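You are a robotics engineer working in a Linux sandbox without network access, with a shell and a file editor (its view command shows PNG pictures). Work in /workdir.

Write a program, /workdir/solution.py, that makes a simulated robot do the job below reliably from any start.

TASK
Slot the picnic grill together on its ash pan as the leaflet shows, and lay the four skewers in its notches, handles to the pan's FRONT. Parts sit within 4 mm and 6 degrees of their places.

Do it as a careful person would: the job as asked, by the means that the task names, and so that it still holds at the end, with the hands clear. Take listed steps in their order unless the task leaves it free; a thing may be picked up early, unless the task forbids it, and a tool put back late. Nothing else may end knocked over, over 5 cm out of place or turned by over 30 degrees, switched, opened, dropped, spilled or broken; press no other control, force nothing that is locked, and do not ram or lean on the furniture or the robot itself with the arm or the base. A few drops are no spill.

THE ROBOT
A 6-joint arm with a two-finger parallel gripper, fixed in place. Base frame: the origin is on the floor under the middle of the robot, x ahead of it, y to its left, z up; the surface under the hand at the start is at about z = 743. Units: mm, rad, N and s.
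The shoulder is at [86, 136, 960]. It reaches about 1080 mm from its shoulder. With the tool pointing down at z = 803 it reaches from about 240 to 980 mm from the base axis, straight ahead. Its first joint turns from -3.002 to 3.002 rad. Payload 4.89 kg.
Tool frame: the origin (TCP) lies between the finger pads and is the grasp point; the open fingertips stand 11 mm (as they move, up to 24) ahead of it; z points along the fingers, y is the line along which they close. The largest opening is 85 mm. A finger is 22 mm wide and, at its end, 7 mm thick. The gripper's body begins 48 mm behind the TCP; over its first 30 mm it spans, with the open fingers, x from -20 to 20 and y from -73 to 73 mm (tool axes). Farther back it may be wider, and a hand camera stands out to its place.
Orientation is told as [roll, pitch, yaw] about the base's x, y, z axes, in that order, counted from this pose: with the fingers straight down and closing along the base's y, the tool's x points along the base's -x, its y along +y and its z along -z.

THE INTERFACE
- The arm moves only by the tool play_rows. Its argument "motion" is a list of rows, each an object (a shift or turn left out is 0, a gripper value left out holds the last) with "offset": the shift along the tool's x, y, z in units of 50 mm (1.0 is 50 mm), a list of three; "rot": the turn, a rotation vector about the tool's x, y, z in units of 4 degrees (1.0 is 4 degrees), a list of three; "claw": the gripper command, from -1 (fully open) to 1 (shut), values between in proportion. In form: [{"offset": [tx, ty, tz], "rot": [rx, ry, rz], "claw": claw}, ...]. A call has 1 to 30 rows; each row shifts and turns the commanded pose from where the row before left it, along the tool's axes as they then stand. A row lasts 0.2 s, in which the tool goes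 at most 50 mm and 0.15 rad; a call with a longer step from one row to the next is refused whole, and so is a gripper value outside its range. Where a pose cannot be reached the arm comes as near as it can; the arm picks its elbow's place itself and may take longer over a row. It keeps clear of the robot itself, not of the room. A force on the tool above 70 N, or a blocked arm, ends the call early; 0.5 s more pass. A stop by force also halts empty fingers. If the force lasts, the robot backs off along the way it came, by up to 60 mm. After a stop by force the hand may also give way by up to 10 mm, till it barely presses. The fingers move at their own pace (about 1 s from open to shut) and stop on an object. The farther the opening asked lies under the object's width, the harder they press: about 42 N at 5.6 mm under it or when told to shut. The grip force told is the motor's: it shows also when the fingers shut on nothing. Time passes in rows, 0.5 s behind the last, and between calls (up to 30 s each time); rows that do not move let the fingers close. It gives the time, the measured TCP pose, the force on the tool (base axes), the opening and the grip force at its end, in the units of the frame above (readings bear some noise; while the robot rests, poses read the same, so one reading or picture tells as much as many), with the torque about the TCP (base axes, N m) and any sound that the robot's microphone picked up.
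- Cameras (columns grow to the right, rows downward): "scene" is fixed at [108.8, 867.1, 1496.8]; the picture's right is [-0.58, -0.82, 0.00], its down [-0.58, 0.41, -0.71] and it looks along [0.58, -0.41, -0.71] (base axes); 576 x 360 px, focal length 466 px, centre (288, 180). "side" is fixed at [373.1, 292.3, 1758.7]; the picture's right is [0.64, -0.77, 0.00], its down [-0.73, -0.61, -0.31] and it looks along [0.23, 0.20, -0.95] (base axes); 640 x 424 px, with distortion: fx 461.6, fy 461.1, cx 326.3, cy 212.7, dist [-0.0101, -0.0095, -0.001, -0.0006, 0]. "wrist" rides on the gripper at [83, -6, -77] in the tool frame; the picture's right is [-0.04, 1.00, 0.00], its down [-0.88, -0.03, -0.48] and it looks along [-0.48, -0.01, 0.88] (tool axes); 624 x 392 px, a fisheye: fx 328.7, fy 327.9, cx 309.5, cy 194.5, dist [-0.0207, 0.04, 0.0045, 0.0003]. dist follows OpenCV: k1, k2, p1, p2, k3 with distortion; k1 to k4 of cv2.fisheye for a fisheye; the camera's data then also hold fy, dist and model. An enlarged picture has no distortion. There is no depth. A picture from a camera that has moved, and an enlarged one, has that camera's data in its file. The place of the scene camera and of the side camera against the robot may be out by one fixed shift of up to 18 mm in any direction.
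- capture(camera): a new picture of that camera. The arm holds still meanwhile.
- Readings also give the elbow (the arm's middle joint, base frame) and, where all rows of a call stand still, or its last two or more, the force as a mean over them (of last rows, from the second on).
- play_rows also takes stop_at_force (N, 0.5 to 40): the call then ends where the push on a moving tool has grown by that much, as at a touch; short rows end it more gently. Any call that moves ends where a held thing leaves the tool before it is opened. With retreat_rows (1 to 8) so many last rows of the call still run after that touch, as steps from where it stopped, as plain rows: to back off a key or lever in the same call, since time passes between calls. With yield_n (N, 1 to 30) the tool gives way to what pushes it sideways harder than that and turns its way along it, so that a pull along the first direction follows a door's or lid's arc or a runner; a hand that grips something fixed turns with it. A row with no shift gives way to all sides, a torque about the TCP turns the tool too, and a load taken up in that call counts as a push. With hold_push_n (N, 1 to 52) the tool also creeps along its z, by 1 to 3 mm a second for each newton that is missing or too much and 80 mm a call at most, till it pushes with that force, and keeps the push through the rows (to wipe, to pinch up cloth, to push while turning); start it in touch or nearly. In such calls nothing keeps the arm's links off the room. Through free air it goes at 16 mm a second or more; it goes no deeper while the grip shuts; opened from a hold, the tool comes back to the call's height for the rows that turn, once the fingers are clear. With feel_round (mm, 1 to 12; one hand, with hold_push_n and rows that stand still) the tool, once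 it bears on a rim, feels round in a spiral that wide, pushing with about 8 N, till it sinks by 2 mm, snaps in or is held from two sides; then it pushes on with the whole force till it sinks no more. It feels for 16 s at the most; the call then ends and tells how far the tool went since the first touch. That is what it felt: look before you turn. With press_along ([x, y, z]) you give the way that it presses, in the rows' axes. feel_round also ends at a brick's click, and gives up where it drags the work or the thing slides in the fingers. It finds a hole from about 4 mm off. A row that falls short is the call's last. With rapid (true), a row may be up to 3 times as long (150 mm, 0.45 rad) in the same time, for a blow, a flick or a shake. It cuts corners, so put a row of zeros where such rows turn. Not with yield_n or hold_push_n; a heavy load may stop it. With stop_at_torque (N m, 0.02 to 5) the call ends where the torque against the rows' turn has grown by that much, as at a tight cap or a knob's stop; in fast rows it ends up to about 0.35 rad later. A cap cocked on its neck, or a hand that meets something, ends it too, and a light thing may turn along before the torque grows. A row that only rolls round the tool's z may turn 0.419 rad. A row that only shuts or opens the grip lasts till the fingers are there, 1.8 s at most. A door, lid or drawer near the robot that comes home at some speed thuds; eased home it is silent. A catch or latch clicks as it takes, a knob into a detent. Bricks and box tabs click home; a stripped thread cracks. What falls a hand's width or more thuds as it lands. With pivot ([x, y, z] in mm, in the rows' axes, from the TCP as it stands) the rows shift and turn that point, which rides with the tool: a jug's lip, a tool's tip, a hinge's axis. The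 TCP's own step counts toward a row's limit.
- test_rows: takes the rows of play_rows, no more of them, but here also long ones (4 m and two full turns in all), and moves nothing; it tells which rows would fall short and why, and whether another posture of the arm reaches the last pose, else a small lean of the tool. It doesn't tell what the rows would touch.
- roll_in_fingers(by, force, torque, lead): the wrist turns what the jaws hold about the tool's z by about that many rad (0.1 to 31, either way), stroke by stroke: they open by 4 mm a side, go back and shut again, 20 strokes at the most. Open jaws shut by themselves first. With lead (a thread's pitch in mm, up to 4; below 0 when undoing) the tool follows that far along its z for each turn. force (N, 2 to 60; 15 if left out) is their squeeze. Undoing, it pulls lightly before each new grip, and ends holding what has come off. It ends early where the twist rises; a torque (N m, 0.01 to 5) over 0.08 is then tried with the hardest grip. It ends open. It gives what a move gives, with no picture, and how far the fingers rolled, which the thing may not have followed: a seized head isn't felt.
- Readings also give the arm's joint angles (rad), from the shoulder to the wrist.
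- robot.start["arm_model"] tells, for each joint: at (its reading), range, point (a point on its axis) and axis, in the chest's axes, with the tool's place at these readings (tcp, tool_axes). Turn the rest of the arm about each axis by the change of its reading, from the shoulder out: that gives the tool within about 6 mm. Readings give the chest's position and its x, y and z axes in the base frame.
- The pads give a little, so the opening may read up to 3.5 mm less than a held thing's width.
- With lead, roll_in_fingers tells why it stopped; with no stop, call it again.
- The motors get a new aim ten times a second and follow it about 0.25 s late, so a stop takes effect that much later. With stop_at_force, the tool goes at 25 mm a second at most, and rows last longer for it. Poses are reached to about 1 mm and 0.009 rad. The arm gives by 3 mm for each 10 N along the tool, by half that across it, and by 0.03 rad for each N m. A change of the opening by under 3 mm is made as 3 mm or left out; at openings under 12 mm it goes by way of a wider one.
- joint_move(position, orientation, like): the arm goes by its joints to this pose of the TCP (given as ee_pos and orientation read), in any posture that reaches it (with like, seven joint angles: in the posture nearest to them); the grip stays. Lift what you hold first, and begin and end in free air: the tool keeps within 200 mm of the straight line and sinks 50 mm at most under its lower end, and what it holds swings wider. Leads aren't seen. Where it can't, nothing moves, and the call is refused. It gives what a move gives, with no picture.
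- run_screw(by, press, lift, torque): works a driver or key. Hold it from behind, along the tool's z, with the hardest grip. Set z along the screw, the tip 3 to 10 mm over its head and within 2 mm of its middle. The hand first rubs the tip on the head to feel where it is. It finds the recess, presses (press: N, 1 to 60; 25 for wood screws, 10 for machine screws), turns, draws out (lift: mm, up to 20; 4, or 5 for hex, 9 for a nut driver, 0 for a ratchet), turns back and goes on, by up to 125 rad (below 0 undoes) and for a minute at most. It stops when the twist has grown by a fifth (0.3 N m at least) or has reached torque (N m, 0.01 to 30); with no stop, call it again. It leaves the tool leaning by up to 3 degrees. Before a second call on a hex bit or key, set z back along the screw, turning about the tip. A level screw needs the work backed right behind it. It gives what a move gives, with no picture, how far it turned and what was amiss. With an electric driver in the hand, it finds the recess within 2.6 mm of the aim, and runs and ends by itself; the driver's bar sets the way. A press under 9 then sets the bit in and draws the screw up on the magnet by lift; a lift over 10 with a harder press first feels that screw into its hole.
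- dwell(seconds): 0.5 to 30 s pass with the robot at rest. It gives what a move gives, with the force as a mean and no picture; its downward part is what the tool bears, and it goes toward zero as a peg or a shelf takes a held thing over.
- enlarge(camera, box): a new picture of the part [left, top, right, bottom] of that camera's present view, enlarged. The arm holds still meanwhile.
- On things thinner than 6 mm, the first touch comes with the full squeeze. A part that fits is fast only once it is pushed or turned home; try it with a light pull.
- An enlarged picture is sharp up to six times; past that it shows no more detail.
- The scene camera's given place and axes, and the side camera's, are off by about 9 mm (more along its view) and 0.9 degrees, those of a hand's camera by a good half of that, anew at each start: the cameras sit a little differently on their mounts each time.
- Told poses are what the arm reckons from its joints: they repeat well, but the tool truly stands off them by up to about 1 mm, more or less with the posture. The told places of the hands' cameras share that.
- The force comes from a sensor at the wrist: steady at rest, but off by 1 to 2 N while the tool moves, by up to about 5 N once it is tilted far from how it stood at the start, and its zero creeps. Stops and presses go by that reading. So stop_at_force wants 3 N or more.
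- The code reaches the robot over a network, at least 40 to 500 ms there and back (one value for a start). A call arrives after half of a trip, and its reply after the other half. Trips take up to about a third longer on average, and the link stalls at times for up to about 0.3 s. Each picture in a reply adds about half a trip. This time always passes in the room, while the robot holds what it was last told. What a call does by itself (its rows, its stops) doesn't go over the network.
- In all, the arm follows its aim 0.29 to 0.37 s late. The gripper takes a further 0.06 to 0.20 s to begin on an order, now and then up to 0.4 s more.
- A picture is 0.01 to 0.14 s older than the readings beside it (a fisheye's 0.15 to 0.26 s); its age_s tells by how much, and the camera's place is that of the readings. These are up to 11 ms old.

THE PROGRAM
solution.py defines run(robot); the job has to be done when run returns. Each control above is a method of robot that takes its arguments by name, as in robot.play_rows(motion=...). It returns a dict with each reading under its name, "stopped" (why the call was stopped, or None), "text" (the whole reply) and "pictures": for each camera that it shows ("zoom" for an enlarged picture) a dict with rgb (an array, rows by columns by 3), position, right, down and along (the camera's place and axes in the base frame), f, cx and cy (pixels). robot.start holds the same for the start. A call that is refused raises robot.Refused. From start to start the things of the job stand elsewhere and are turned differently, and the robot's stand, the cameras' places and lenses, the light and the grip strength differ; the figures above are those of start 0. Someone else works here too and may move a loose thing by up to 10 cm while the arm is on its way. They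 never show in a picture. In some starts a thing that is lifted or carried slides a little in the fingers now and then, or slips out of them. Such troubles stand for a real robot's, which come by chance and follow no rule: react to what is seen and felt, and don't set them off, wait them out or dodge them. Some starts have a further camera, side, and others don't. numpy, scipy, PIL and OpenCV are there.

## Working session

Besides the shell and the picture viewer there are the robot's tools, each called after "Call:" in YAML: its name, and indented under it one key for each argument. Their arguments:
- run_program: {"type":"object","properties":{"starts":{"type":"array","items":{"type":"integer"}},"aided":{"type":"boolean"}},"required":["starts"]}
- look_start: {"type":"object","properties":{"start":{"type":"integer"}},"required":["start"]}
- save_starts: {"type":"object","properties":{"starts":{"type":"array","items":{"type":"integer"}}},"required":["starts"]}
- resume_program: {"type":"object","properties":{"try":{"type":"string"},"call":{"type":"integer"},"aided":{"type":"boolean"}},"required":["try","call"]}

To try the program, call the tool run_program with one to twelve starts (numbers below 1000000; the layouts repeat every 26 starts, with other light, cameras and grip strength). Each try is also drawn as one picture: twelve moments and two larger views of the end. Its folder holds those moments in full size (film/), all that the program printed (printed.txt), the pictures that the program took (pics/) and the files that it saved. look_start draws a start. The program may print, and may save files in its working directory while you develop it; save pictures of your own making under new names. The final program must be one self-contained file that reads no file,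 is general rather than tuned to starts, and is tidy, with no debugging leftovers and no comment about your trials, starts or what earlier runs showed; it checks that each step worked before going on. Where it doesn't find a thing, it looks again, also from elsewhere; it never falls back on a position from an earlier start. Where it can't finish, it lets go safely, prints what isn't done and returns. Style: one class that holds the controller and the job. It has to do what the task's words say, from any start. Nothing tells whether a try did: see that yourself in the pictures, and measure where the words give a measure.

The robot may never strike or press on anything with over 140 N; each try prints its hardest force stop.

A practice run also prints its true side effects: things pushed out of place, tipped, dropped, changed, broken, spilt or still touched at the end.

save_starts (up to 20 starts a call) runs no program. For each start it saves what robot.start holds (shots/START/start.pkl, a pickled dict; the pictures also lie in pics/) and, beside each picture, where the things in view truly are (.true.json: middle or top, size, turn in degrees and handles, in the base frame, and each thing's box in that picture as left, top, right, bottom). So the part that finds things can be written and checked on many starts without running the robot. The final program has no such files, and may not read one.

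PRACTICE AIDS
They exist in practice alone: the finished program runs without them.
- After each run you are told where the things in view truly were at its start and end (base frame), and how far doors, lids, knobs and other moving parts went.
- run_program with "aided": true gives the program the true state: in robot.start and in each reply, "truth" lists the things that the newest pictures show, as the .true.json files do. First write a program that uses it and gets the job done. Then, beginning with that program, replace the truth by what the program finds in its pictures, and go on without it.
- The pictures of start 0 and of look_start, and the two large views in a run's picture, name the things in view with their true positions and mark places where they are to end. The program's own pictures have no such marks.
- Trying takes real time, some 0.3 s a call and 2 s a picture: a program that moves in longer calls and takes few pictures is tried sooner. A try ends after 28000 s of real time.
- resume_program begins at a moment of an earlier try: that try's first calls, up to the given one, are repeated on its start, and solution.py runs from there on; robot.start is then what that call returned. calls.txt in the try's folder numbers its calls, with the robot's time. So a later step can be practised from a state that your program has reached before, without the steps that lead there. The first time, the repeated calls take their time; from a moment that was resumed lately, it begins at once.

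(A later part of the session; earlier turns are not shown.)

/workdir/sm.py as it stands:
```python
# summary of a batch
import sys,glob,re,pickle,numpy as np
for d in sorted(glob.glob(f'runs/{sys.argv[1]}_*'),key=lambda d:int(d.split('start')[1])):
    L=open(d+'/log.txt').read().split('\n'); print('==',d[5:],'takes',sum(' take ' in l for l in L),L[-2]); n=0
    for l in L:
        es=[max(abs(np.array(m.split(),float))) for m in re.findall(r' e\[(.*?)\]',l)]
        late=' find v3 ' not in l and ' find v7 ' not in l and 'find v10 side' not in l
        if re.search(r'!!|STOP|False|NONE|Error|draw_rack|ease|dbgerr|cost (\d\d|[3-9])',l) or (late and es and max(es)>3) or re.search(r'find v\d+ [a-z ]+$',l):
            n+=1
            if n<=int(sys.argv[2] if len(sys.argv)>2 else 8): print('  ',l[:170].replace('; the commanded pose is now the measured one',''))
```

Call:
run_program:
  starts: [0,1,4,58,14,73,22,25]
  aided: true

```text
start 0: the program ran to its end; ended at 2595 s after 754 calls; force stops 0; side effects: none; picture: runs/018_start0/film.png
truly, at the start (base frame, mm): steel ash pan middle [692.0, 452.0, 762.0], turned -81.0 degrees; black end plate middle [623.0, 859.0, 814.0], turned -173.0 degrees; red side plate middle [612.0, 725.0, 789.0], turned 162.0 degrees; black end plate middle [632.0, 791.0, 814.0], turned -173.0 degrees; red side plate middle [650.0, 654.0, 789.0], turned -173.0 degrees; fire grate middle [700.0, 70.0, 767.0], turned 5.0 degrees; flat skewer middle [637.0, 273.0, 748.0], turned -85.0 degrees; flat skewer middle [687.0, 212.0, 765.0], turned -85.0 degrees; flat skewer middle [690.0, 181.0, 765.0], turned -85.0 degrees; flat skewer middle [693.0, 149.0, 765.0], turned -85.0 degrees; skewer board middle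 [694.0, 134.0, 754.0], turned -85.0 degrees
truly, at the end (base frame, mm): steel ash pan middle [693.0, 455.0, 762.0], turned -82.0 degrees; black end plate middle [708.0, 353.0, 810.0], turned -172.0 degrees; red side plate middle [763.0, 465.0, 836.0], turned -82.0 degrees; black end plate middle [678.0, 557.0, 810.0], turned 8.0 degrees; red side plate middle [623.0, 445.0, 836.0], turned -82.0 degrees; fire grate middle [694.0, 455.0, 820.0], turned -82.0 degrees; flat skewer middle [660.0, 526.0, 864.0], turned -81.0 degrees; flat skewer middle [684.0, 378.0, 864.0], turned -82.0 degrees; flat skewer middle [675.0, 428.0, 864.0], turned -82.0 degrees; flat skewer middle [666.0, 477.0, 864.0], turned -82.0 degrees; picnic grill leaflet middle [986.0, 498.0, 875.0], turned -86.0 degrees; plate rack middle [635.0, 757.0, 760.0], turned -81.0 degrees
The grill is built and the four skewers lie in its notches.

start 1: the program ran to its end; ended at 1334 s after 624 calls; force stops 0; side effects: none; picture: runs/018_start1/film.png
truly, at the start (base frame, mm): steel ash pan middle [639.0, 414.0, 755.0], turned -84.0 degrees; black end plate middle [584.0, 855.0, 805.0], turned -1.0 degrees; red side plate middle [587.0, 736.0, 780.0], turned 19.0 degrees; black end plate middle [583.0, 791.0, 805.0], turned -1.0 degrees; red side plate middle [581.0, 666.0, 780.0], turned 179.0 degrees; fire grate middle [641.0, 51.0, 761.0], turned -178.0 degrees; flat skewer middle [635.0, 231.0, 762.0], turned -88.0 degrees; flat skewer middle [645.0, 199.0, 762.0], turned -88.0 degrees; flat skewer middle [637.0, 165.0, 762.0], turned -88.0 degrees; flat skewer middle [649.0, 138.0, 762.0], turned -89.0 degrees
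truly, at the end (base frame, mm): steel ash pan middle [639.0, 415.0, 755.0], turned -84.0 degrees; black end plate middle [630.0, 511.0, 800.0], turned 6.0 degrees; red side plate middle [573.0, 408.0, 825.0], turned 96.0 degrees; black end plate middle [649.0, 319.0, 800.0], turned -174.0 degrees; red side plate middle [706.0, 422.0, 825.0], turned -84.0 degrees; fire grate middle [639.0, 415.0, 810.0], turned 96.0 degrees; flat skewer middle [625.0, 342.0, 851.0], turned 96.0 degrees; flat skewer middle [611.0, 484.0, 851.0], turned -84.0 degrees; flat skewer middle [615.0, 436.0, 851.0], turned -84.0 degrees; flat skewer middle [620.0, 389.0, 851.0], turned -84.0 degrees; picnic grill leaflet middle [976.0, 489.0, 870.0], turned -96.0 degrees; skewer board middle [639.0, 118.0, 749.0], turned -88.0 degrees; plate rack middle [572.0, 756.0, 753.0], turned -89.0 degrees
The grill is built and the four skewers lie in its notches.

start 4: the program ran to its end; ended at 1334 s after 543 calls; force stops 0; side effects: none; picture: runs/018_start4/film.png
truly, at the start (base frame, mm): steel ash pan middle [659.0, 314.0, 751.0], turned -101.0 degrees; black end plate middle [704.0, 728.0, 805.0], turned -5.0 degrees; red side plate middle [692.0, 593.0, 778.0], turned 175.0 degrees; black end plate middle [698.0, 659.0, 805.0], turned -5.0 degrees; red side plate middle [685.0, 524.0, 778.0], turned 175.0 degrees; fire grate middle [648.0, -62.0, 757.0], turned -4.0 degrees; flat skewer middle [662.0, 117.0, 755.0], turned -94.0 degrees; flat skewer middle [660.0, 85.0, 755.0], turned -94.0 degrees; flat skewer middle [682.0, 66.0, 755.0], turned 86.0 degrees; flat skewer middle [655.0, 20.0, 755.0], turned -94.0 degrees; skewer board middle [654.0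, 4.0, 743.0], turned -94.0 degrees
truly, at the end (base frame, mm): steel ash pan middle [659.0, 314.0, 751.0], turned -101.0 degrees; black end plate middle [679.0, 417.0, 800.0], turned -11.0 degrees; red side plate middle [689.0, 630.0, 742.0], turned -93.0 degrees; black end plate middle [638.0, 212.0, 800.0], turned 169.0 degrees; red side plate middle [730.0, 300.0, 826.0], turned -101.0 degrees; fire grate middle [648.0, -62.0, 757.0], turned -4.0 degrees; flat skewer middle [662.0, 117.0, 755.0], turned -94.0 degrees; flat skewer middle [660.0, 85.0, 755.0], turned -94.0 degrees; flat skewer middle [682.0, 66.0, 755.0], turned 86.0 degrees; flat skewer middle [655.0, 20.0, 755.0], turned -94.0 degrees; plate rack middle [693.0, 628.0, 749.0], turned -93.0 degrees; picnic grill leaflet middle [1014.0, 263.0, 864.0], turned -91.0 degrees
Not done: side plate, grate, skewer; 1 side plate(s) couldn't be seated.

start 58: the program ran to its end; ended at 821 s after 402 calls; force stops 0; side effects: none; picture: runs/018_start58/film.png
truly, at the start (base frame, mm): steel ash pan middle [556.0, 427.0, 764.0], turned -83.0 degrees; black end plate middle [503.0, 816.0, 813.0], turned 12.0 degrees; red side plate middle [529.0, 695.0, 789.0], turned 12.0 degrees; black end plate middle [516.0, 754.0, 813.0], turned 12.0 degrees; red side plate middle [543.0, 634.0, 789.0], turned -168.0 degrees; fire grate middle [562.0, 66.0, 770.0], turned -176.0 degrees; flat skewer middle [549.0, 249.0, 770.0], turned -85.0 degrees; flat skewer middle [552.0, 208.0, 770.0], turned -86.0 degrees; flat skewer middle [554.0, 177.0, 770.0], turned -86.0 degrees; flat skewer middle [556.0, 145.0, 770.0], turned -86.0 degrees
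truly, at the end (base frame, mm): steel ash pan middle [556.0, 428.0, 764.0], turned -83.0 degrees; black end plate middle [545.0, 522.0, 809.0], turned 7.0 degrees; red side plate middle [491.0, 419.0, 833.0], turned 97.0 degrees; black end plate middle [568.0, 333.0, 809.0], turned -173.0 degrees; red side plate middle [622.0, 435.0, 833.0], turned -83.0 degrees; fire grate middle [556.0, 428.0, 818.0], turned -83.0 degrees; flat skewer middle [526.0, 494.0, 859.0], turned -83.0 degrees; flat skewer middle [536.0, 402.0, 859.0], turned -83.0 degrees; flat skewer middle [543.0, 355.0, 859.0], turned -83.0 degrees; flat skewer middle [532.0, 448.0, 859.0], turned -83.0 degrees; picnic grill leaflet middle [888.0, 443.0, 879.0], turned -71.0 degrees; plate rack middle [522.0, 729.0, 763.0], turned -78.0 degrees; skewer board middle [558.0, 131.0, 758.0], turned -86.0 degrees
The grill is built and the four skewers lie in its notches.

start 14: the program ran to its end; ended at 1294 s after 608 calls; force stops 0; side effects: none; picture: runs/018_start14/film.png
truly, at the start (base frame, mm): steel ash pan middle [696.0, 329.0, 760.0], turned -82.0 degrees; black end plate middle [741.0, 752.0, 812.0], turned -14.0 degrees; red side plate middle [710.0, 624.0, 786.0], turned 166.0 degrees; black end plate middle [725.0, 687.0, 812.0], turned -14.0 degrees; red side plate middle [694.0, 559.0, 786.0], turned 166.0 degrees; fire grate middle [696.0, -40.0, 765.0], turned -180.0 degrees; flat skewer middle [695.0, 142.0, 764.0], turned -90.0 degrees; flat skewer middle [695.0, 110.0, 764.0], turned -90.0 degrees; flat skewer middle [708.0, 80.0, 764.0], turned -88.0 degrees; flat skewer middle [710.0, 44.0, 764.0], turned -91.0 degrees; skewer board middle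 [696.0, 28.0, 752.0], turned -90.0 degrees
truly, at the end (base frame, mm): steel ash pan middle [695.0, 329.0, 760.0], turned -81.0 degrees; black end plate middle [679.0, 429.0, 807.0], turned 9.0 degrees; red side plate middle [625.0, 318.0, 833.0], turned 99.0 degrees; black end plate middle [710.0, 229.0, 807.0], turned -171.0 degrees; red side plate middle [764.0, 339.0, 833.0], turned 99.0 degrees; fire grate middle [695.0, 328.0, 817.0], turned 99.0 degrees; flat skewer middle [670.0, 349.0, 860.0], turned -81.0 degrees; flat skewer middle [679.0, 301.0, 860.0], turned -81.0 degrees; flat skewer middle [685.0, 252.0, 860.0], turned -81.0 degrees; flat skewer middle [662.0, 398.0, 860.0], turned -81.0 degrees; picnic grill leaflet middle [1034.0, 363.0, 874.0], turned -102.0 degrees; plate rack middle [703.0, 643.0, 758.0], turned -97.0 degrees; skewer board middle [696.0, 28.0, 752.0], turned -90.0 degrees
The grill is built and the four skewers lie in its notches.

start 73: the program ran to its end; ended at 803 s after 358 calls; force stops 0; side effects: none; picture: runs/018_start73/film.png
truly, at the start (base frame, mm): steel ash pan middle [746.0, 179.0, 752.0], turned -93.0 degrees; black end plate middle [791.0, 573.0, 804.0], turned -1.0 degrees; red side plate middle [799.0, 447.0, 779.0], turned 15.0 degrees; black end plate middle [801.0, 508.0, 803.0], turned -178.0 degrees; red side plate middle [772.0, 395.0, 779.0], turned 179.0 degrees; fire grate middle [712.0, -210.0, 758.0], turned 178.0 degrees; flat skewer middle [725.0, 0.0, 757.0], turned -91.0 degrees; flat skewer middle [717.0, -31.0, 757.0], turned -87.0 degrees; flat skewer middle [703.0, -80.0, 757.0], turned -93.0 degrees; flat skewer middle [723.0, -109.0, 757.0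], turned -91.0 degrees
truly, at the end (base frame, mm): steel ash pan middle [746.0, 179.0, 752.0], turned -93.0 degrees; black end plate middle [750.0, 278.0, 799.0], turned -3.0 degrees; red side plate middle [814.0, 176.0, 824.0], turned 88.0 degrees; black end plate middle [741.0, 80.0, 799.0], turned 177.0 degrees; red side plate middle [678.0, 182.0, 824.0], turned -92.0 degrees; fire grate middle [747.0, 180.0, 809.0], turned 88.0 degrees; flat skewer middle [726.0, 204.0, 851.0], turned -93.0 degrees; flat skewer middle [726.0, 252.0, 851.0], turned -93.0 degrees; flat skewer middle [723.0, 156.0, 851.0], turned -93.0 degrees; flat skewer middle [720.0, 107.0, 851.0], turned -93.0 degrees; plate rack middle [791.0, 481.0, 751.0], turned -93.0 degrees; picnic grill leaflet middle [1108.0, 174.0, 867.0], turned -115.0 degrees; skewer board middle [722.0, -126.0, 745.0], turned -91.0 degrees
truly, parts that move: brown carton back bottom flap turns from 90 (shut) to 0 (open) degrees: 0 at the start, 0 to 0 on the way, 0 at the end
The grill is built and the four skewers lie in its notches.

start 22: the program ran to its end; ended at 662 s after 260 calls; force stops 0; side effects: none; picture: runs/018_start22/film.png
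truly, at the start (base frame, mm): steel ash pan middle [591.0, 312.0, 764.0], turned -91.0 degrees; black end plate middle [637.0, 709.0, 817.0], turned -6.0 degrees; red side plate middle [624.0, 579.0, 791.0], turned -6.0 degrees; black end plate middle [630.0, 643.0, 817.0], turned -6.0 degrees; red side plate middle [617.0, 513.0, 791.0], turned 174.0 degrees; fire grate middle [563.0, -46.0, 771.0], turned -4.0 degrees; flat skewer middle [576.0, 129.0, 770.0], turned -94.0 degrees; flat skewer middle [574.0, 97.0, 770.0], turned -94.0 degrees; flat skewer middle [571.0, 65.0, 770.0], turned -94.0 degrees; flat skewer middle [569.0, 34.0, 770.0], turned -94.0 degrees; skewer board middle [568.0, 19.0, 758.0], turned -94.0 degrees; picnic grill leaflet middle [923.0, 276.0, 878.0], turned -91.0 degrees
truly, at the end (base frame, mm): steel ash pan middle [591.0, 312.0, 764.0], turned -91.0 degrees; black end plate middle [610.0, 534.0, 809.0], turned -6.0 degrees; red side plate middle [623.0, 578.0, 791.0], turned -6.0 degrees; black end plate middle [593.0, 412.0, 811.0], turned -1.0 degrees; red side plate middle [617.0, 510.0, 791.0], turned 174.0 degrees; fire grate middle [563.0, -46.0, 771.0], turned -4.0 degrees; flat skewer middle [576.0, 129.0, 770.0], turned -94.0 degrees; flat skewer middle [574.0, 97.0, 770.0], turned -94.0 degrees; flat skewer middle [571.0, 65.0, 770.0], turned -94.0 degrees; flat skewer middle [569.0, 34.0, 770.0], turned -94.0 degrees; plate rack middle [627.0, 613.0, 763.0], turned -96.0 degrees; picnic grill leaflet middle [923.0, 276.0, 878.0], turned -91.0 degrees; skewer board middle [568.0, 19.0, 758.0], turned -94.0 degrees
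Not done: end plate, side plate, grate, skewer; 1 end plate(s) couldn't be seated.

start 25: the program ran to its end; ended at 2216 s after 766 calls; force stops 1, the hardest at 116 N; side effects: none; picture: runs/018_start25/film.png
truly, at the start (base frame, mm): steel ash pan middle [542.0, 329.0, 751.0], turned -88.0 degrees; black end plate middle [537.0, 745.0, 804.0], turned 5.0 degrees; red side plate middle [549.0, 614.0, 778.0], turned -175.0 degrees; black end plate middle [543.0, 678.0, 804.0], turned 5.0 degrees; red side plate middle [555.0, 547.0, 778.0], turned -175.0 degrees; fire grate middle [557.0, -45.0, 758.0], turned 1.0 degrees; flat skewer middle [554.0, 132.0, 756.0], turned -89.0 degrees; flat skewer middle [554.0, 100.0, 756.0], turned -89.0 degrees; flat skewer middle [555.0, 68.0, 756.0], turned -89.0 degrees; flat skewer middle [555.0, 35.0, 756.0], turned -89.0 degrees; picnic grill leaflet middle [893.0, 356.0, 865.0], turned -108.0 degrees; skewer board middle [555.0, 20.0, 744.0], turned -89.0 degrees; plate rack middle [546.0, 650.0, 749.0], turned -85.0 degrees
truly, at the end (base frame, mm): steel ash pan middle [542.0, 329.0, 751.0], turned -88.0 degrees; black end plate middle [537.0, 431.0, 799.0], turned 2.0 degrees; red side plate middle [470.0, 326.0, 825.0], turned 92.0 degrees; black end plate middle [545.0, 227.0, 799.0], turned -178.0 degrees; red side plate middle [612.0, 331.0, 825.0], turned 92.0 degrees; fire grate middle [542.0, 330.0, 809.0], turned 92.0 degrees; flat skewer middle [520.0, 304.0, 853.0], turned -88.0 degrees; flat skewer middle [517.0, 403.0, 853.0], turned -88.0 degrees; flat skewer middle [519.0, 354.0, 853.0], turned -88.0 degrees; flat skewer middle [522.0, 254.0, 853.0], turned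 -88.0 degrees; picnic grill leaflet middle [893.0, 356.0, 865.0], turned -108.0 degrees; plate rack middle [546.0, 649.0, 749.0], turned -85.0 degrees
The grill is built and the four skewers lie in its notches.
```

```bash
cd /workdir && python3 sm.py 018 14 | cut -c1-190
```

```text
== 018_start0 takes 10 2595#754 END cpu 84 mem 280
   145#62 take end plate True cost 7.0 G[30 0 119] z[-0.78 0.00 -0.62] to 0.04 open 26 spare 8 off[-0.0 0.1 -0.7] w2.0 g36.2 F[2.9 0.5 2.8] 
   233#103 take end plate True cost 5.5 G[10 0 98] z[-0.18 0.00 -0.98] to -0.09 open 61 spare 10 off[-0.1 0.0 1.1] w2.0 g36.8 F[0.5 -0.0 0.2] 
   624#255 ease_out [1.1 -11.6 -0.6][0.3 0.4 -10.5] 
   745#273 ease_out [1.3 -14.2 0.6][-0.1 0.3 -12.5] 
   837#290 ease_out [1.1 -12.3 1.0][0.0 0.5 -12.1] 
   930#307 ease_out [1.5 -13.1 1.5][-1.1 -0.1 -12.0] 
   1023#324 ease_out [0.7 -13.2 1.2][-0.5 1.0 -11.5] 
   1084#339 ease_out [0.5 -11.3 1.7][-1.4 0.3 -10.6] 
   1177#356 ease_out [0.8 -12.6 1.7][-1.0 1.5 -11.7] 
   1270#373 ease_out [0.9 -13.3 1.8][-1.2 0.9 -11.6] 
   1331#388 ease_out [0.6 -13.0 2.2][-1.5 0.0 -12.1] 
   1392#403 ease_out [0.7 -13.3 2.0][-2.3 0.8 -12.3] 
   1453#418 ease_out [1.1 -17.4 2.8][-0.8 0.2 -11.8] 
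   1482#431 ease_out [1.3 -15.6 2.3][-1.5 0.2 -11.7] 
== 018_start1 takes 16 1334#624 END cpu 110 mem 279
   141#59 take end plate True cost 9.1 G[-40 0 111] z[0.51 0.00 -0.86] to 0.09 open 31 spare 6 off[1.0 -0.6 -2.0] w2.7 g22.9 F[0.1 3.6 1.7] 
   158#73 !! ['out of reach, approached as far as the arm can: row 1 (row 1: joint 3 at its end (1 is at the shoulder); short'] [543.8, 852.8, 858.0]
   160#75 !! ['out of reach, approached as far as the arm can: row 1 (row 1: joint 3 at its end (1 is at the shoulder); short'] [543.5, 852.4, 857.8]
   162#77 !! ['out of reach, approached as far as the arm can: row 1 (row 1: joint 3 at its end (1 is at the shoulder); short'] [543.5, 852.2, 857.9]
   164#79 !! ['out of reach, approached as far as the arm can: row 1 (row 1: joint 3 at its end (1 is at the shoulder); short'] [543.3, 851.8, 858.1]
   166#81 !! ['out of reach, approached as far as the arm can: row 1 (row 1: joint 3 at its end (1 is at the shoulder); short'] [543.2, 851.8, 858.0]
   231#132 lift False F[-4.3 -5.8 6.7] 
   246#139 feel STOP [-12 -0 34] F[0.4 -0.6 2.8] M[0.07, -0.04, 0.07] 
   248#140 take end plate False cost 4.3 G[0 0 111] z[0.35 0.00 -0.94] to 0.05 open 22 spare 18 off[0.6 0.2 -91.6] w22.1 g0.0 F[0.5 -0.4 0.2] 
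   248#140 draw_rack None 
   306#163 take end plate True cost 3.5 G[-10 0 111] z[0.78 0.00 -0.62] to 0.00 open 24 spare 7 off[0.1 0.7 -0.8] w2.1 g22.3 F[0.1 -0.2 0.6] 
   485#244 confirm v42 False sid s0.26 t0/2 e[4.6 15.7 0.4] y-1.0  
   916#433 !! ['stopped in row 5: the held thing left the tool'] [536.4, 386.7, 922.4]
   916#433 travel STOP [3 -39 4] F[-0.7 0.9 0.7] 
== 018_start4 takes 13 1333#543 END cpu 95 mem 281
   220#82 !! ['stopped in row 5: the held thing left the tool'] [681.4, 423.0, 932.7]
   220#82 travel STOP [2 11 -66] F[2.5 -2.1 0.1] 
   220#82 put False left[-0.9 -0.3 90.2] F[2.5 -2.1 0.1] held False 
   682#303 lift False F[1.7 0.0 5.2] 
   758#336 !! ['stopped in row 13: the held thing left the tool'] [691.8, 592.0, 900.6]
   758#336 travel STOP [104 263 -57] F[0.2 -0.9 -0.6] 
   758#336 put False left[104.1 262.7 50.8] F[0.2 -0.9 -0.6] held False 
   840#366 take side plate True cost 5.7 G[0 5 37] z[0.00 -1.00 0.00] to 1.57 open 84 spare 35 off[-1.1 -1.1 -0.6] w74.4 g44.0 F[-0.1 -0.5 1.2] 
   901#389 confirm v71 False sid s0.17 t90/90 e[-35.6 2.2 31.8] y-1.0  
   948#403 take side plate False cost 5.9 G[0 -10 37] z[0.00 1.00 -0.02] to -1.56 open 84 spare 39 off[1.0 -1.5 -55.6] w85.1 g0.1 F[-1.0 -0.2 -1.2] 
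   1020#428 take side plate False cost 7.9 G[0 -11 37] z[0.00 1.00 0.00] to -1.57 open 84 spare 36 off[-0.8 0.7 -53.8] w84.8 g0.0 F[-0.6 -0.3 -0.5] 
   1083#451 !! ['stopped in row 1: the held thing left the tool'] [689.9, 628.7, 767.4]
   1088#453 take side plate False cost 9.9 G[0 -11 37] z[0.00 1.00 0.00] to -1.57 open 84 spare 38 off[-0.5 -1.0 -68.1] w84.5 g0.1 F[-0.1 -0.2 -0.3] 
   1157#478 take side plate False cost 11.9 G[0 -11 37] z[0.00 1.00 0.00] to -1.57 open 84 spare 38 off[0.0 0.8 -55.3] w85.1 g0.1 F[-0.4 -0.2 -0.5] 
== 018_start14 takes 12 1294#608 END cpu 78 mem 278
   163#63 take end plate True cost 17.3 G[-50 0 116] z[0.66 0.00 -0.75] to 0.09 open 33 spare 4 off[0.9 0.1 -2.2] w3.2 g20.3 F[-2.2 4.2 0.7] 
   269#136 feel STOP [-5 -2 9] F[-0.9 1.8 -7.5] M[-0.34, -0.01, 0.24] 
   269#136 lift False F[-0.9 1.8 -7.5] 
   290#146 take end plate True cost 3.6 G[-10 0 116] z[0.35 0.00 -0.94] to 0.04 open 22 spare 13 off[-0.3 -2.1 2.1] w2.4 g19.8 F[-2.4 -2.1 0.1] 
   298#149 draw_rack None 
   333#165 find v33 end plate end s0.75 t84/2 e[169.0 -184.5 -16.6] y-165.1 
   354#172 take end plate True cost 4.6 G[-10 0 116] z[0.66 0.00 -0.75] to 0.09 open 31 spare 8 off[0.2 0.5 -1.4] w3.2 g21.1 F[-1.9 4.2 0.4] 
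   426#207 confirm v40 False sid s0.14 t0/0 e[14.5 17.1 -0.4] y-1.1  
   426#207 confirm v40 False sid s0.22 t0/0 e[15.2 16.3 -0.6] y-1.1  
   426#207 plan NONE end s0.75 t84/0 e[200.0 61.5 -11.6] y172.9 
   443#211 confirm v42 False end s0.05 t84/0 e[200.0 61.5 -11.6] y172.9  
   810#399 feel STOP [0 0 12] F[-0.1 1.8 -6.3] M[0.22, 0.14, 0.01] 
   810#399 lift False F[-0.1 1.8 -6.3] 
   1063#502 check_grip v81 ske s0.39 t1/0 e[-1.3 -0.3 3.3] y-0.2 G[-85.8 0.0 9.1] z[0.01 0.00 -1.00] 
== 018_start22 takes 2 661#260 END cpu 86 mem 282
   215#89 !! ['stopped in row 6: the held thing left the tool'] [601.4, 483.6, 1006.1]
   215#89 travel STOP [8 64 91] F[-1.4 0.8 0.7] 
   215#89 put False left[8.4 64.4 160.7] F[-1.4 0.8 0.7] held False 
   373#154 plan NONE end s0.52 t143/143 e[0.4 0.5 -0.3] y0.3 
   388#158 plan NONE end s0.47 t142/143 e[0.3 -1.2 2.4] y0.1 
   410#168 plan NONE end s0.53 t143/143 e[0.2 0.3 -0.5] y0.3 
   425#172 plan NONE end s0.44 t142/143 e[0.3 -1.5 2.5] y0.1 
   448#182 plan NONE end s0.53 t143/143 e[0.3 0.4 -0.4] y0.2 
   462#186 plan NONE end s0.43 t142/143 e[0.3 -1.4 2.9] y0.2 
   485#196 plan NONE end s0.53 t143/143 e[0.2 0.5 -0.4] y0.2 
   500#200 plan NONE end s0.43 t142/143 e[0.3 -1.4 2.5] y0.1 
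   523#210 plan NONE end s0.54 t143/143 e[0.2 0.3 -0.3] y0.2 
   538#214 plan NONE end s0.47 t142/143 e[0.4 -1.2 2.3] y0.2 
   562#224 plan NONE end s0.55 t143/143 e[0.2 0.5 -0.3] y0.2 
== 018_start25 takes 17 2215#766 END cpu 163 mem 298
   41#19 calibrate True scale 1.038 table 730.5 gra s0.86 t3/1 e[0.3 0.8 -3.1] y-0.4[(1.037, 732.0)] 
   77#32 find v13 side plate sid s0.65 t0/0 e[-0.4 -0.1 -3.2] y0.1; sid s0.62 t0/0 e[-0.1 -0.1 -3.2] y0.1 
   77#32 find v13 end plate end s0.67 t1/1 e[-0.2 0.1 -4.8] y0.3; end s0.71 t1/1 e[0.1 0.2 -3.6] y0.2 
   127#44 find v19 skewer  
   147#50 find v22 skewer  
   185#67 confirm v32 True end s0.66 t1/1 e[-0.3 0.9 -3.9] y0.2  
   248#94 check_grip v34 end s0.78 t14/14 e[-0.2 0.2 -3.1] y0.2 G[-0.0 0.0 96.0] z[0.18 0.00 -0.98] 
   288#110 confirm v38 True end s0.77 t2/1 e[0.2 0.2 -5.2] y0.2  
   388#151 confirm v44 True end s0.72 t0/0 e[-0.1 -0.1 -4.1] y0.2 seat[-0.4 1.3 -1.5] a0.1 
   388#151 plan NONE end s0.72 t0/0 e[-0.1 -0.1 -4.1] y0.2 
   388#151 draw_rack None 
   406#159 confirm v48 True sid s0.71 t0/0 e[-0.2 -0.3 -3.9] y0.2  
   499#198 confirm v54 True sid s0.72 t0/0 e[-0.3 0.1 -3.7] y0.3  
   597#239 confirm v60 True gra s0.90 t2/1 e[-0.6 0.1 -3.1] y-0.3  
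== 018_start58 takes 9 821#402 END cpu 50 mem 279
== 018_start73 takes 9 803#358 END cpu 53 mem 279
```

```bash
cd /workdir && grep -v "strain\|confirm v.* True" runs/018_start25/log.txt | cut -c1-170 | sed -n '1,200p' | awk 'NR>8' | head -90
```

```text
60#26 find v10 side plate sid s0.71 t0/0 e[0.8 0.9 -5.8] y-0.0 
77#32 find v13 side plate sid s0.65 t0/0 e[-0.4 -0.1 -3.2] y0.1; sid s0.62 t0/0 e[-0.1 -0.1 -3.2] y0.1 
77#32 find v13 end plate end s0.67 t1/1 e[-0.2 0.1 -4.8] y0.3; end s0.71 t1/1 e[0.1 0.2 -3.6] y0.2 
98#38 find v16 skewer ske s0.66 t0/0 e[-0.3 -0.1 -1.8] y-0.1; ske s0.66 t0/0 e[-0.7 -0.1 -1.7] y-0.1; ske s0.64 t0/0 e[-0.7 -0.1 -1.9] y-0.2 cpu14
127#44 find v19 skewer  
147#50 find v22 skewer  
157#52 find_bare 2 
164#55 find_front v24 [1.00 0.04 -0.00] [541.3 328.9 729.9] 
170#60 enlist v27 scene True [-1.5 6.1 14.5] [-0.0 1.1 1.1] 
170#63 enlist v30 side True [-0.1 8.2 5.9] [-0.3 -0.2 -0.2] 
170#63 effort 1.2 
170#63 effort 1.6 
170#63 effort 1.2 
170#63 effort 1.2 
203#74 take end plate True cost 0.2 G[0 0 97] z[0.18 0.00 -0.98] to 0.00 open 22 spare 54 off[0.3 -0.4 1.1] w1.9 g15.5 F[0.2 -1.1 0.2] 
248#94 check_grip v34 end s0.78 t14/14 e[-0.2 0.2 -3.1] y0.2 G[-0.0 0.0 96.0] z[0.18 0.00 -0.98] 
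262#98 put True left[0.5 -0.3 -1.4] F[0.2 -1.2 -2.5] held True 
311#118 take end plate True cost 0.1 G[0 0 97] z[0.00 0.00 -1.00] to 0.00 open 23 spare 80 off[-0.1 0.1 -1.5] w1.9 g15.1 F[-0.1 -0.1 -0.1] 
352#136 check_grip v40 end s0.76 t1/1 e[-0.1 0.5 -2.5] y-0.5 G[-0.7 0.0 95.5] z[0.02 0.00 -1.00] 
361#139 put True left[0.2 -0.4 -0.2] F[-0.3 0.1 -2.6] held True 
388#151 plan NONE end s0.72 t0/0 e[-0.1 -0.1 -4.1] y0.2 
388#151 draw_rack None 
428#166 take side plate True cost 0.1 G[0 0 45] z[0.00 0.00 -1.00] to 0.00 open 22 spare 189 off[2.0 0.4 1.5] w1.9 g15.5 F[0.2 1.0 -0.1] 
462#183 check_grip v50 sid s0.79 t0/0 e[0.1 0.1 -3.0] y0.5 G[-1.7 0.0 42.8] z[-0.01 0.00 -1.00] 
472#186 put True left[0.1 -1.3 -0.9] F[0.2 0.1 -2.5] held True 
521#205 take side plate True cost 0.1 G[0 0 45] z[0.00 0.00 -1.00] to 0.00 open 22 spare 142 off[1.8 -0.6 -0.6] w1.9 g15.7 F[-0.4 -0.4 -0.4] 
557#223 check_grip v56 sid s0.85 t15/15 e[-1.0 0.2 -2.5] y0.1 G[-0.8 0.0 45.0] z[0.00 0.00 -1.00] 
569#227 put True left[-0.6 -0.5 -1.3] F[-0.5 0.3 -2.9] held True 
616#246 take grate True cost 0.1 G[0 0 29] z[0.00 0.00 -1.00] to 0.03 open 24 spare 183 off[-0.5 -0.1 -0.7] w4.1 g17.8 F[0.2 -0.1 -0.0] 
737#264 ease_out [0.7 -9.9 -1.2][2.5 0.9 -0.6] 
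858#282 ease_out [0.3 -8.9 0.4][0.2 -0.1 -8.2] 
979#300 ease_out [0.0 -8.5 0.2][-1.3 0.6 -8.5] 
1105#319 !! ['stopped: the force on the tool passed its limit at 116 N (the readings are from after the stop); the commanded'] [561.5, -73.2, 767.7]
1109#320 ease_out [4.0 -8.1 21.3][-0.5 0.3 -5.3] 
1132#330 check_grip v63 gra s0.82 t14/14 e[-0.7 -1.3 -3.3] y0.1 G[-0.3 0.0 29.7] z[0.00 0.00 -1.00] 
1145#334 put True left[1.0 0.8 -1.8] F[-0.1 0.2 -3.1] held True 
1174#348 find v68 skewer  
1190#354 find v71 skewer  
1207#360 find v74 skewer  
1235#370 find v79 skewer ske s0.79 t0/0 e[0.1 0.6 -2.2] y0.2; ske s0.70 t11/0 e[-0.0 0.6 -2.2] y0.2; ske s0.71 t0/0 e[-0.3 0.6 -2.2] y0.1 cpu9
1268#379 take skewer False cost 0.3 G[-88 2 13] z[0.00 -0.16 -0.99] to -0.00 open 28 spare 189 off[1.2 -1.4 -53.8] w28.1 g0.1 F[-0.6 0.2 -1.5] 
1311#396 take skewer True cost 1.4 G[-83 -2 15] z[-0.30 0.15 -0.94] to -0.20 open 28 spare 241 off[-0.2 -0.9 -1.5] w14.4 g20.4 F[-1.1 1.1 -1.6] 
1332#405 check_grip v86 ske s0.62 t14/26 e[-2.6 0.2 -1.2] y-0.6 G[-82.9 -2.6 16.3] z[-0.30 0.15 -0.94] 
1342#409 put True left[0.1 -0.1 0.7] F[-1.1 0.8 -2.4] held True 
1378#426 find v93 skewer  
1398#432 take skewer True cost 0.1 G[-88 0 13] z[0.00 0.00 -1.00] to 0.00 open 28 spare 282 off[0.1 -0.1 -0.4] w14.4 g20.7 F[-0.3 0.1 -1.3] 
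1414#441 check_grip v96 ske s0.60 t28/28 e[-2.3 0.9 -1.1] y0.5 G[-87.0 0.0 10.8] z[0.00 0.00 -1.00] 
1425#445 put True left[0.3 0.0 0.0] F[-0.7 0.4 -0.5] held True 
1452#458 find v101 skewer ske s0.76 t0/0 e[-0.2 -0.4 -1.8] y0.5; ske s0.71 t0/0 e[-0.7 0.2 -2.1] y0.5; ske s0.71 t24/0 e[-0.1 0.6 -2.1] y0.1 cpu10
1488#468 take skewer True cost 0.1 G[-88 0 13] z[0.00 0.00 -1.00] to 0.00 open 28 spare 249 off[2.5 -0.3 -0.3] w14.4 g20.9 F[-0.1 0.9 -1.6] 
1504#477 check_grip v106 ske s0.55 t28/28 e[-2.0 0.2 -2.1] y-0.3 G[-89.3 0.0 13.4] z[0.00 0.00 -1.00] 
1515#481 put True left[0.4 0.4 0.4] F[-0.6 0.2 -1.3] held True 
1559#499 take skewer True cost 2.8 G[-21 0 13] z[0.00 0.00 -1.00] to 0.00 open 16 spare 223 off[1.8 1.3 0.1] w8.1 g21.4 F[-0.5 0.3 -1.9] 
1579#508 check_grip v113 ske s0.63 t14/14 e[-1.8 0.2 -1.8] y0.2 G[-21.3 0.0 12.8] z[0.00 0.00 -1.00] 
1590#512 put True left[-0.3 0.0 0.8] F[-0.3 0.1 -0.3] held True 
1627#529 take skewer True cost 0.1 G[-88 0 13] z[0.00 0.00 -1.00] to -0.00 open 28 spare 284 off[0.9 -0.8 0.1] w14.4 g20.8 F[-0.3 0.8 -1.4] 
1643#538 check_grip v120 ske s0.42 t28/29 e[-1.8 0.9 -1.1] y-0.6 G[-89.0 0.0 12.8] z[0.00 0.00 -1.00] 
1654#542 put True left[-0.4 -0.2 0.9] F[-0.3 0.0 -2.3] held True 
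1691#559 find v127 skewer ske s0.66 t4/0 e[-1.2 0.3 -3.2] y-0.3 cpu10
1716#565 take skewer True cost 0.1 G[-88 0 13] z[0.00 0.00 -1.00] to -0.00 open 28 spare 249 off[-1.5 -0.8 0.3] w14.1 g20.8 F[-0.3 0.9 -1.3] 
1732#574 check_grip v130 ske s0.56 t29/29 e[-1.9 0.8 -1.8] y0.4 G[-85.4 0.0 10.7] z[0.00 0.00 -1.00] 
1743#578 put True left[0.3 -0.4 0.6] F[-0.5 0.0 0.1] held True 
1770#591 find v135 skewer ske s0.72 t0/0 e[-0.7 0.1 -1.9] y0.5; ske s0.68 t8/0 e[-0.4 0.5 -2.0] y0.1 
1802#601 find v140 skewer  
1822#607 take skewer True cost 0.1 G[-88 0 13] z[0.00 0.00 -1.00] to -0.01 open 28 spare 285 off[-0.1 1.3 2.2] w14.1 g20.7 F[-0.5 0.0 -1.5] 
1838#616 check_grip v143 ske s0.60 t28/29 e[-2.0 1.0 -2.0] y0.3 G[-87.2 0.0 8.9] z[0.00 0.00 -1.00] 
1849#620 put True left[0.7 -0.7 0.5] F[-0.6 0.5 -1.4] held True 
1876#633 find v148 skewer ske s0.73 t4/0 e[-0.3 0.2 -2.3] y0.5; ske s0.67 t10/0 e[-0.1 0.5 -2.3] y0.1 
1909#643 find v153 skewer  
1928#649 take skewer True cost 0.1 G[-88 0 13] z[0.00 0.00 -1.00] to -0.00 open 28 spare 250 off[-0.3 -0.2 0.2] w14.1 g21.2 F[-0.6 0.9 -1.1] 
1945#658 check_grip v156 ske s0.59 t29/29 e[-1.7 0.4 -1.0] y0.1 G[-88.0 0.0 12.7] z[0.00 0.00 -1.00] 
1955#662 put True left[0.6 -0.1 0.2] F[-0.7 0.7 -1.2] held True 
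1983#675 find v161 skewer ske s0.75 t11/0 e[-0.6 0.2 -2.0] y0.5; ske s0.68 t3/0 e[-0.3 0.6 -2.1] y0.1 
2021#686 take skewer True cost 3.1 G[16 0 13] z[0.00 0.00 -1.00] to -0.05 open 16 spare 248 off[-0.6 0.2 -0.3] w8.1 g20.6 F[-0.6 0.5 -1.2] 
2033#690 !! ['stopped in row 11: the held thing left the tool; the commanded pose is now the measured one'] [573.5, 16.8, 853.8]
2033#690 travel STOP [40 -338 -65] F[-0.7 0.5 -2.0] 
2033#690 put False left[40.4 -338.2 -10.0] F[-0.7 0.5 -2.0] held False 
2062#704 find v168 skewer ske s0.71 t16/0 e[-0.6 0.7 -2.1] y-0.1 
2096#715 take skewer True cost 3.6 G[16 0 15] z[0.00 0.00 -1.00] to -0.20 open 16 spare 259 off[-1.6 -0.3 -0.4] w8.5 g20.9 F[-0.3 0.1 -0.5] 
2117#724 check_grip v173 ske s0.71 t14/25 e[-0.6 1.0 -3.1] y0.2 G[17.2 0.0 15.7] z[0.02 0.00 -1.00] 
2127#728 put True left[0.8 0.2 -0.3] F[-0.7 0.0 -0.6] held True 
2171#746 take skewer True cost 1.0 G[-88 -2 14] z[0.00 0.16 -0.99] to -0.28 open 28 spare 164 off[-0.2 -0.4 -0.7] w14.1 g20.7 F[-0.3 0.4 -1.3] 
2191#755 check_grip v180 ske s0.47 t14/30 e[-2.3 0.9 -1.5] y0.5 G[-88.3 -2.5 15.2] z[0.00 0.16 -0.99] 
2202#759 put True left[0.5 0.1 0.5] F[-0.1 0.7 -1.3] held True 
2215#766 END cpu 163 mem 298
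```

```bash
cd /workdir && sed -n '/^6[0-9][0-9]#/,/^1020#/p' runs/018_start4/log.txt | cut -c1-150 | head -70
```

```text
600#247 strain [-0.2 0.6 -1.6][-0.18 0.14 -0.14][689.7 591.0 789.9] 
602#249 strain [-0.3 -0.4 -2.9][0.03 0.04 0.17][690.0 591.1 789.3] 
605#251 strain [0.1 -0.3 -1.8][-0.07 0.14 -0.10][689.9 590.9 789.8] 
608#253 strain [0.6 1.5 -0.8][-0.35 0.30 -0.32][688.8 590.3 790.4] 
612#255 strain [1.0 1.7 -1.0][-0.59 0.16 -0.18][689.0 589.8 790.7] 
614#257 strain [-0.9 -1.3 -5.3][-0.20 0.03 0.10][689.9 590.4 790.1] 
617#259 strain [0.9 2.2 -2.4][-0.60 0.08 -0.13][689.3 590.0 790.6] 
620#261 strain [-0.3 -0.3 -3.0][-0.22 0.04 0.14][689.7 590.8 790.1] 
623#263 strain [0.6 1.6 -2.1][-0.49 0.16 -0.19][689.2 590.5 790.8] 
626#265 strain [-1.4 -3.1 -2.3][-0.25 0.06 0.12][689.4 590.4 790.0] 
629#267 strain [1.0 -0.7 -1.8][-0.10 0.09 0.05][690.2 590.7 789.8] 
632#269 strain [1.3 1.2 -0.1][-0.46 0.16 -0.21][689.1 590.2 790.5] 
634#271 strain [-1.2 -2.8 -2.3][-0.26 0.14 0.13][689.4 590.6 789.6] 
637#273 strain [1.5 1.6 0.4][-0.39 0.36 -0.14][689.1 590.5 790.3] 
640#275 strain [-1.2 -2.8 -2.1][-0.22 0.14 0.17][689.4 590.5 789.6] 
643#277 strain [1.0 1.5 -0.2][-0.45 0.20 -0.22][689.1 590.5 790.2] 
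646#279 strain [2.2 0.2 -1.7][-0.61 0.09 0.01][689.8 590.2 790.8] 
649#281 strain [1.3 -2.1 -4.5][-0.13 -0.10 0.16][689.2 590.6 790.3] 
652#283 strain [0.5 1.2 -1.6][-0.52 0.13 -0.12][688.9 590.4 790.8] 
655#285 strain [-0.0 -0.3 -3.7][-0.21 -0.10 0.23][689.1 590.5 790.5] 
658#287 strain [0.3 0.8 -2.4][-0.40 0.11 -0.09][689.0 590.4 790.6] 
661#289 strain [-0.1 -0.4 -3.7][-0.18 -0.10 0.24][689.2 590.5 790.4] 
664#291 strain [0.8 0.7 -2.0][-0.12 0.04 0.01][689.7 590.6 790.3] 
667#293 strain [-0.4 -1.3 -3.9][-0.03 -0.04 0.31][689.5 591.4 789.8] 
670#295 strain [-0.4 -0.2 -2.4][-0.16 0.13 0.09][689.3 591.2 790.2] 
672#297 strain [1.1 2.1 -1.0][-0.47 0.28 -0.29][688.4 590.4 791.0] 
675#299 strain [-1.0 -3.2 -2.5][-0.20 0.19 0.12][688.7 590.4 790.1] 
678#301 strain [1.2 1.6 -0.2][-0.49 0.20 -0.22][688.7 590.3 790.7] 
682#303 lift False F[1.7 0.0 5.2] 
700#311 confirm v54 True ash s0.51 t0/0 e[-0.4 0.7 -0.8] y-0.6  
700#311 confirm v54 True sid s0.72 t0/0 e[-0.3 -0.0 -0.4] y-0.9 seat[-0.1 -0.4 -0.2] a0.3 
712#315 confirm v56 True sid s0.72 t0/0 e[0.1 -0.6 0.0] y-0.2  
731#322 take side plate True cost 1.0 G[0 0 61] z[-0.18 0.00 -0.98] to -0.00 open 22 spare 88 off[-0.5 -0.8 0.1] w1.9 g39.6 F[0.5 -0.4 -0.4] 
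732#323 strain [0.5 1.3 0.2][0.09 -0.08 0.08][690.6 590.7 802.2] 
735#325 strain [-0.3 1.5 0.4][0.07 -0.19 -0.11][690.2 591.3 802.0] 
738#327 strain [0.8 1.6 0.6][0.18 -0.37 0.18][691.3 592.6 802.7] 
741#329 strain [-2.7 -2.1 1.1][0.31 -0.49 -0.15][691.7 592.8 802.7] 
744#331 strain [0.1 1.8 0.1][0.19 -0.10 0.14][690.8 592.6 801.9] 
747#333 strain [-1.7 -1.8 0.1][0.37 -0.03 -0.15][691.5 592.7 802.1] 
754#335 strain [0.1 -0.0 -3.3][0.03 0.04 -0.04][691.9 592.6 835.6] 
758#336 !! ['stopped in row 13: the held thing left the tool; the commanded pose is now the measured one'] [691.8, 592.0, 900.6]
758#336 travel STOP [104 263 -57] F[0.2 -0.9 -0.6] 
758#336 put False left[104.1 262.7 50.8] F[0.2 -0.9 -0.6] held False 
771#343 confirm v58 True ash s0.55 t0/0 e[-0.4 0.4 -0.7] y-0.7  
771#343 confirm v58 True sid s0.76 t0/0 e[0.0 -0.1 -1.0] y-0.9 seat[0.2 -0.6 -0.8] a0.3 
785#349 find v61 side plate sid s0.91 t91/90 e[0.3 -0.2 -0.1] y-0.1 
805#355 find v64 plate rack pla s0.45 t0/0 e[1.8 0.5 -1.6] y-0.8 
805#355 confirm v64 True sid s0.86 t91/90 e[0.3 -0.2 -0.4] y-0.1  
820#359 confirm v66 True sid s0.92 t90/90 e[0.2 -0.2 -0.7] y-0.2  
840#366 take side plate True cost 5.7 G[0 5 37] z[0.00 -1.00 0.00] to 1.57 open 84 spare 35 off[-1.1 -1.1 -0.6] w74.4 g44.0 F[-0.1 -0.5 1.2] 
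841#367 strain [-0.1 -0.4 2.7][-0.27 0.10 0.01][693.2 625.8 773.1] 
849#369 strain [-0.2 -0.3 -3.5][0.03 -0.02 -0.02][694.0 626.5 808.0] 
870#375 put True left[0.1 -0.2 8.9] F[-0.3 -0.5 -2.8] held True 
887#383 confirm v68 True ash s0.58 t0/0 e[-0.3 0.6 -0.7] y-0.6  
887#383 confirm v68 True sid s0.76 t0/0 e[-0.2 0.0 -0.4] y-0.8 seat[0.1 -0.3 -0.3] a0.3 
901#389 find v71 plate rack pla s0.53 t0/0 e[1.4 0.5 -1.6] y-0.7 
901#389 confirm v71 False sid s0.17 t90/90 e[-35.6 2.2 31.8] y-1.0  
901#389 find v71 side plate sid s0.87 t90/90 e[-0.1 -0.1 -0.6] y-0.9 
914#393 confirm v73 True sid s0.94 t89/90 e[0.1 -0.5 -0.3] y-0.9  
948#403 take side plate False cost 5.9 G[0 -10 37] z[0.00 1.00 -0.02] to -1.56 open 84 spare 39 off[1.0 -1.5 -55.6] w85.1 g0.1 F[-1.0 -0.2 -1.2] 
962#409 confirm v75 True ash s0.56 t0/0 e[-0.2 0.6 -0.6] y-0.7  
962#409 confirm v75 True sid s0.80 t0/0 e[0.0 0.2 -0.8] y-0.8 seat[0.3 -0.5 -0.7] a0.2 
976#415 find v78 plate rack pla s0.44 t0/0 e[1.1 0.5 -1.1] y-0.7 
976#415 confirm v78 True sid s0.87 t90/90 e[-0.2 0.0 -0.4] y-0.9  
989#419 confirm v80 True sid s0.93 t90/90 e[0.0 -0.1 -0.3] y-1.0  
1020#428 take side plate False cost 7.9 G[0 -11 37] z[0.00 1.00 0.00] to -1.57 open 84 spare 36 off[-0.8 0.7 -53.8] w84.8 g0.0 F[-0.6 -0.3 -0.5] 
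```

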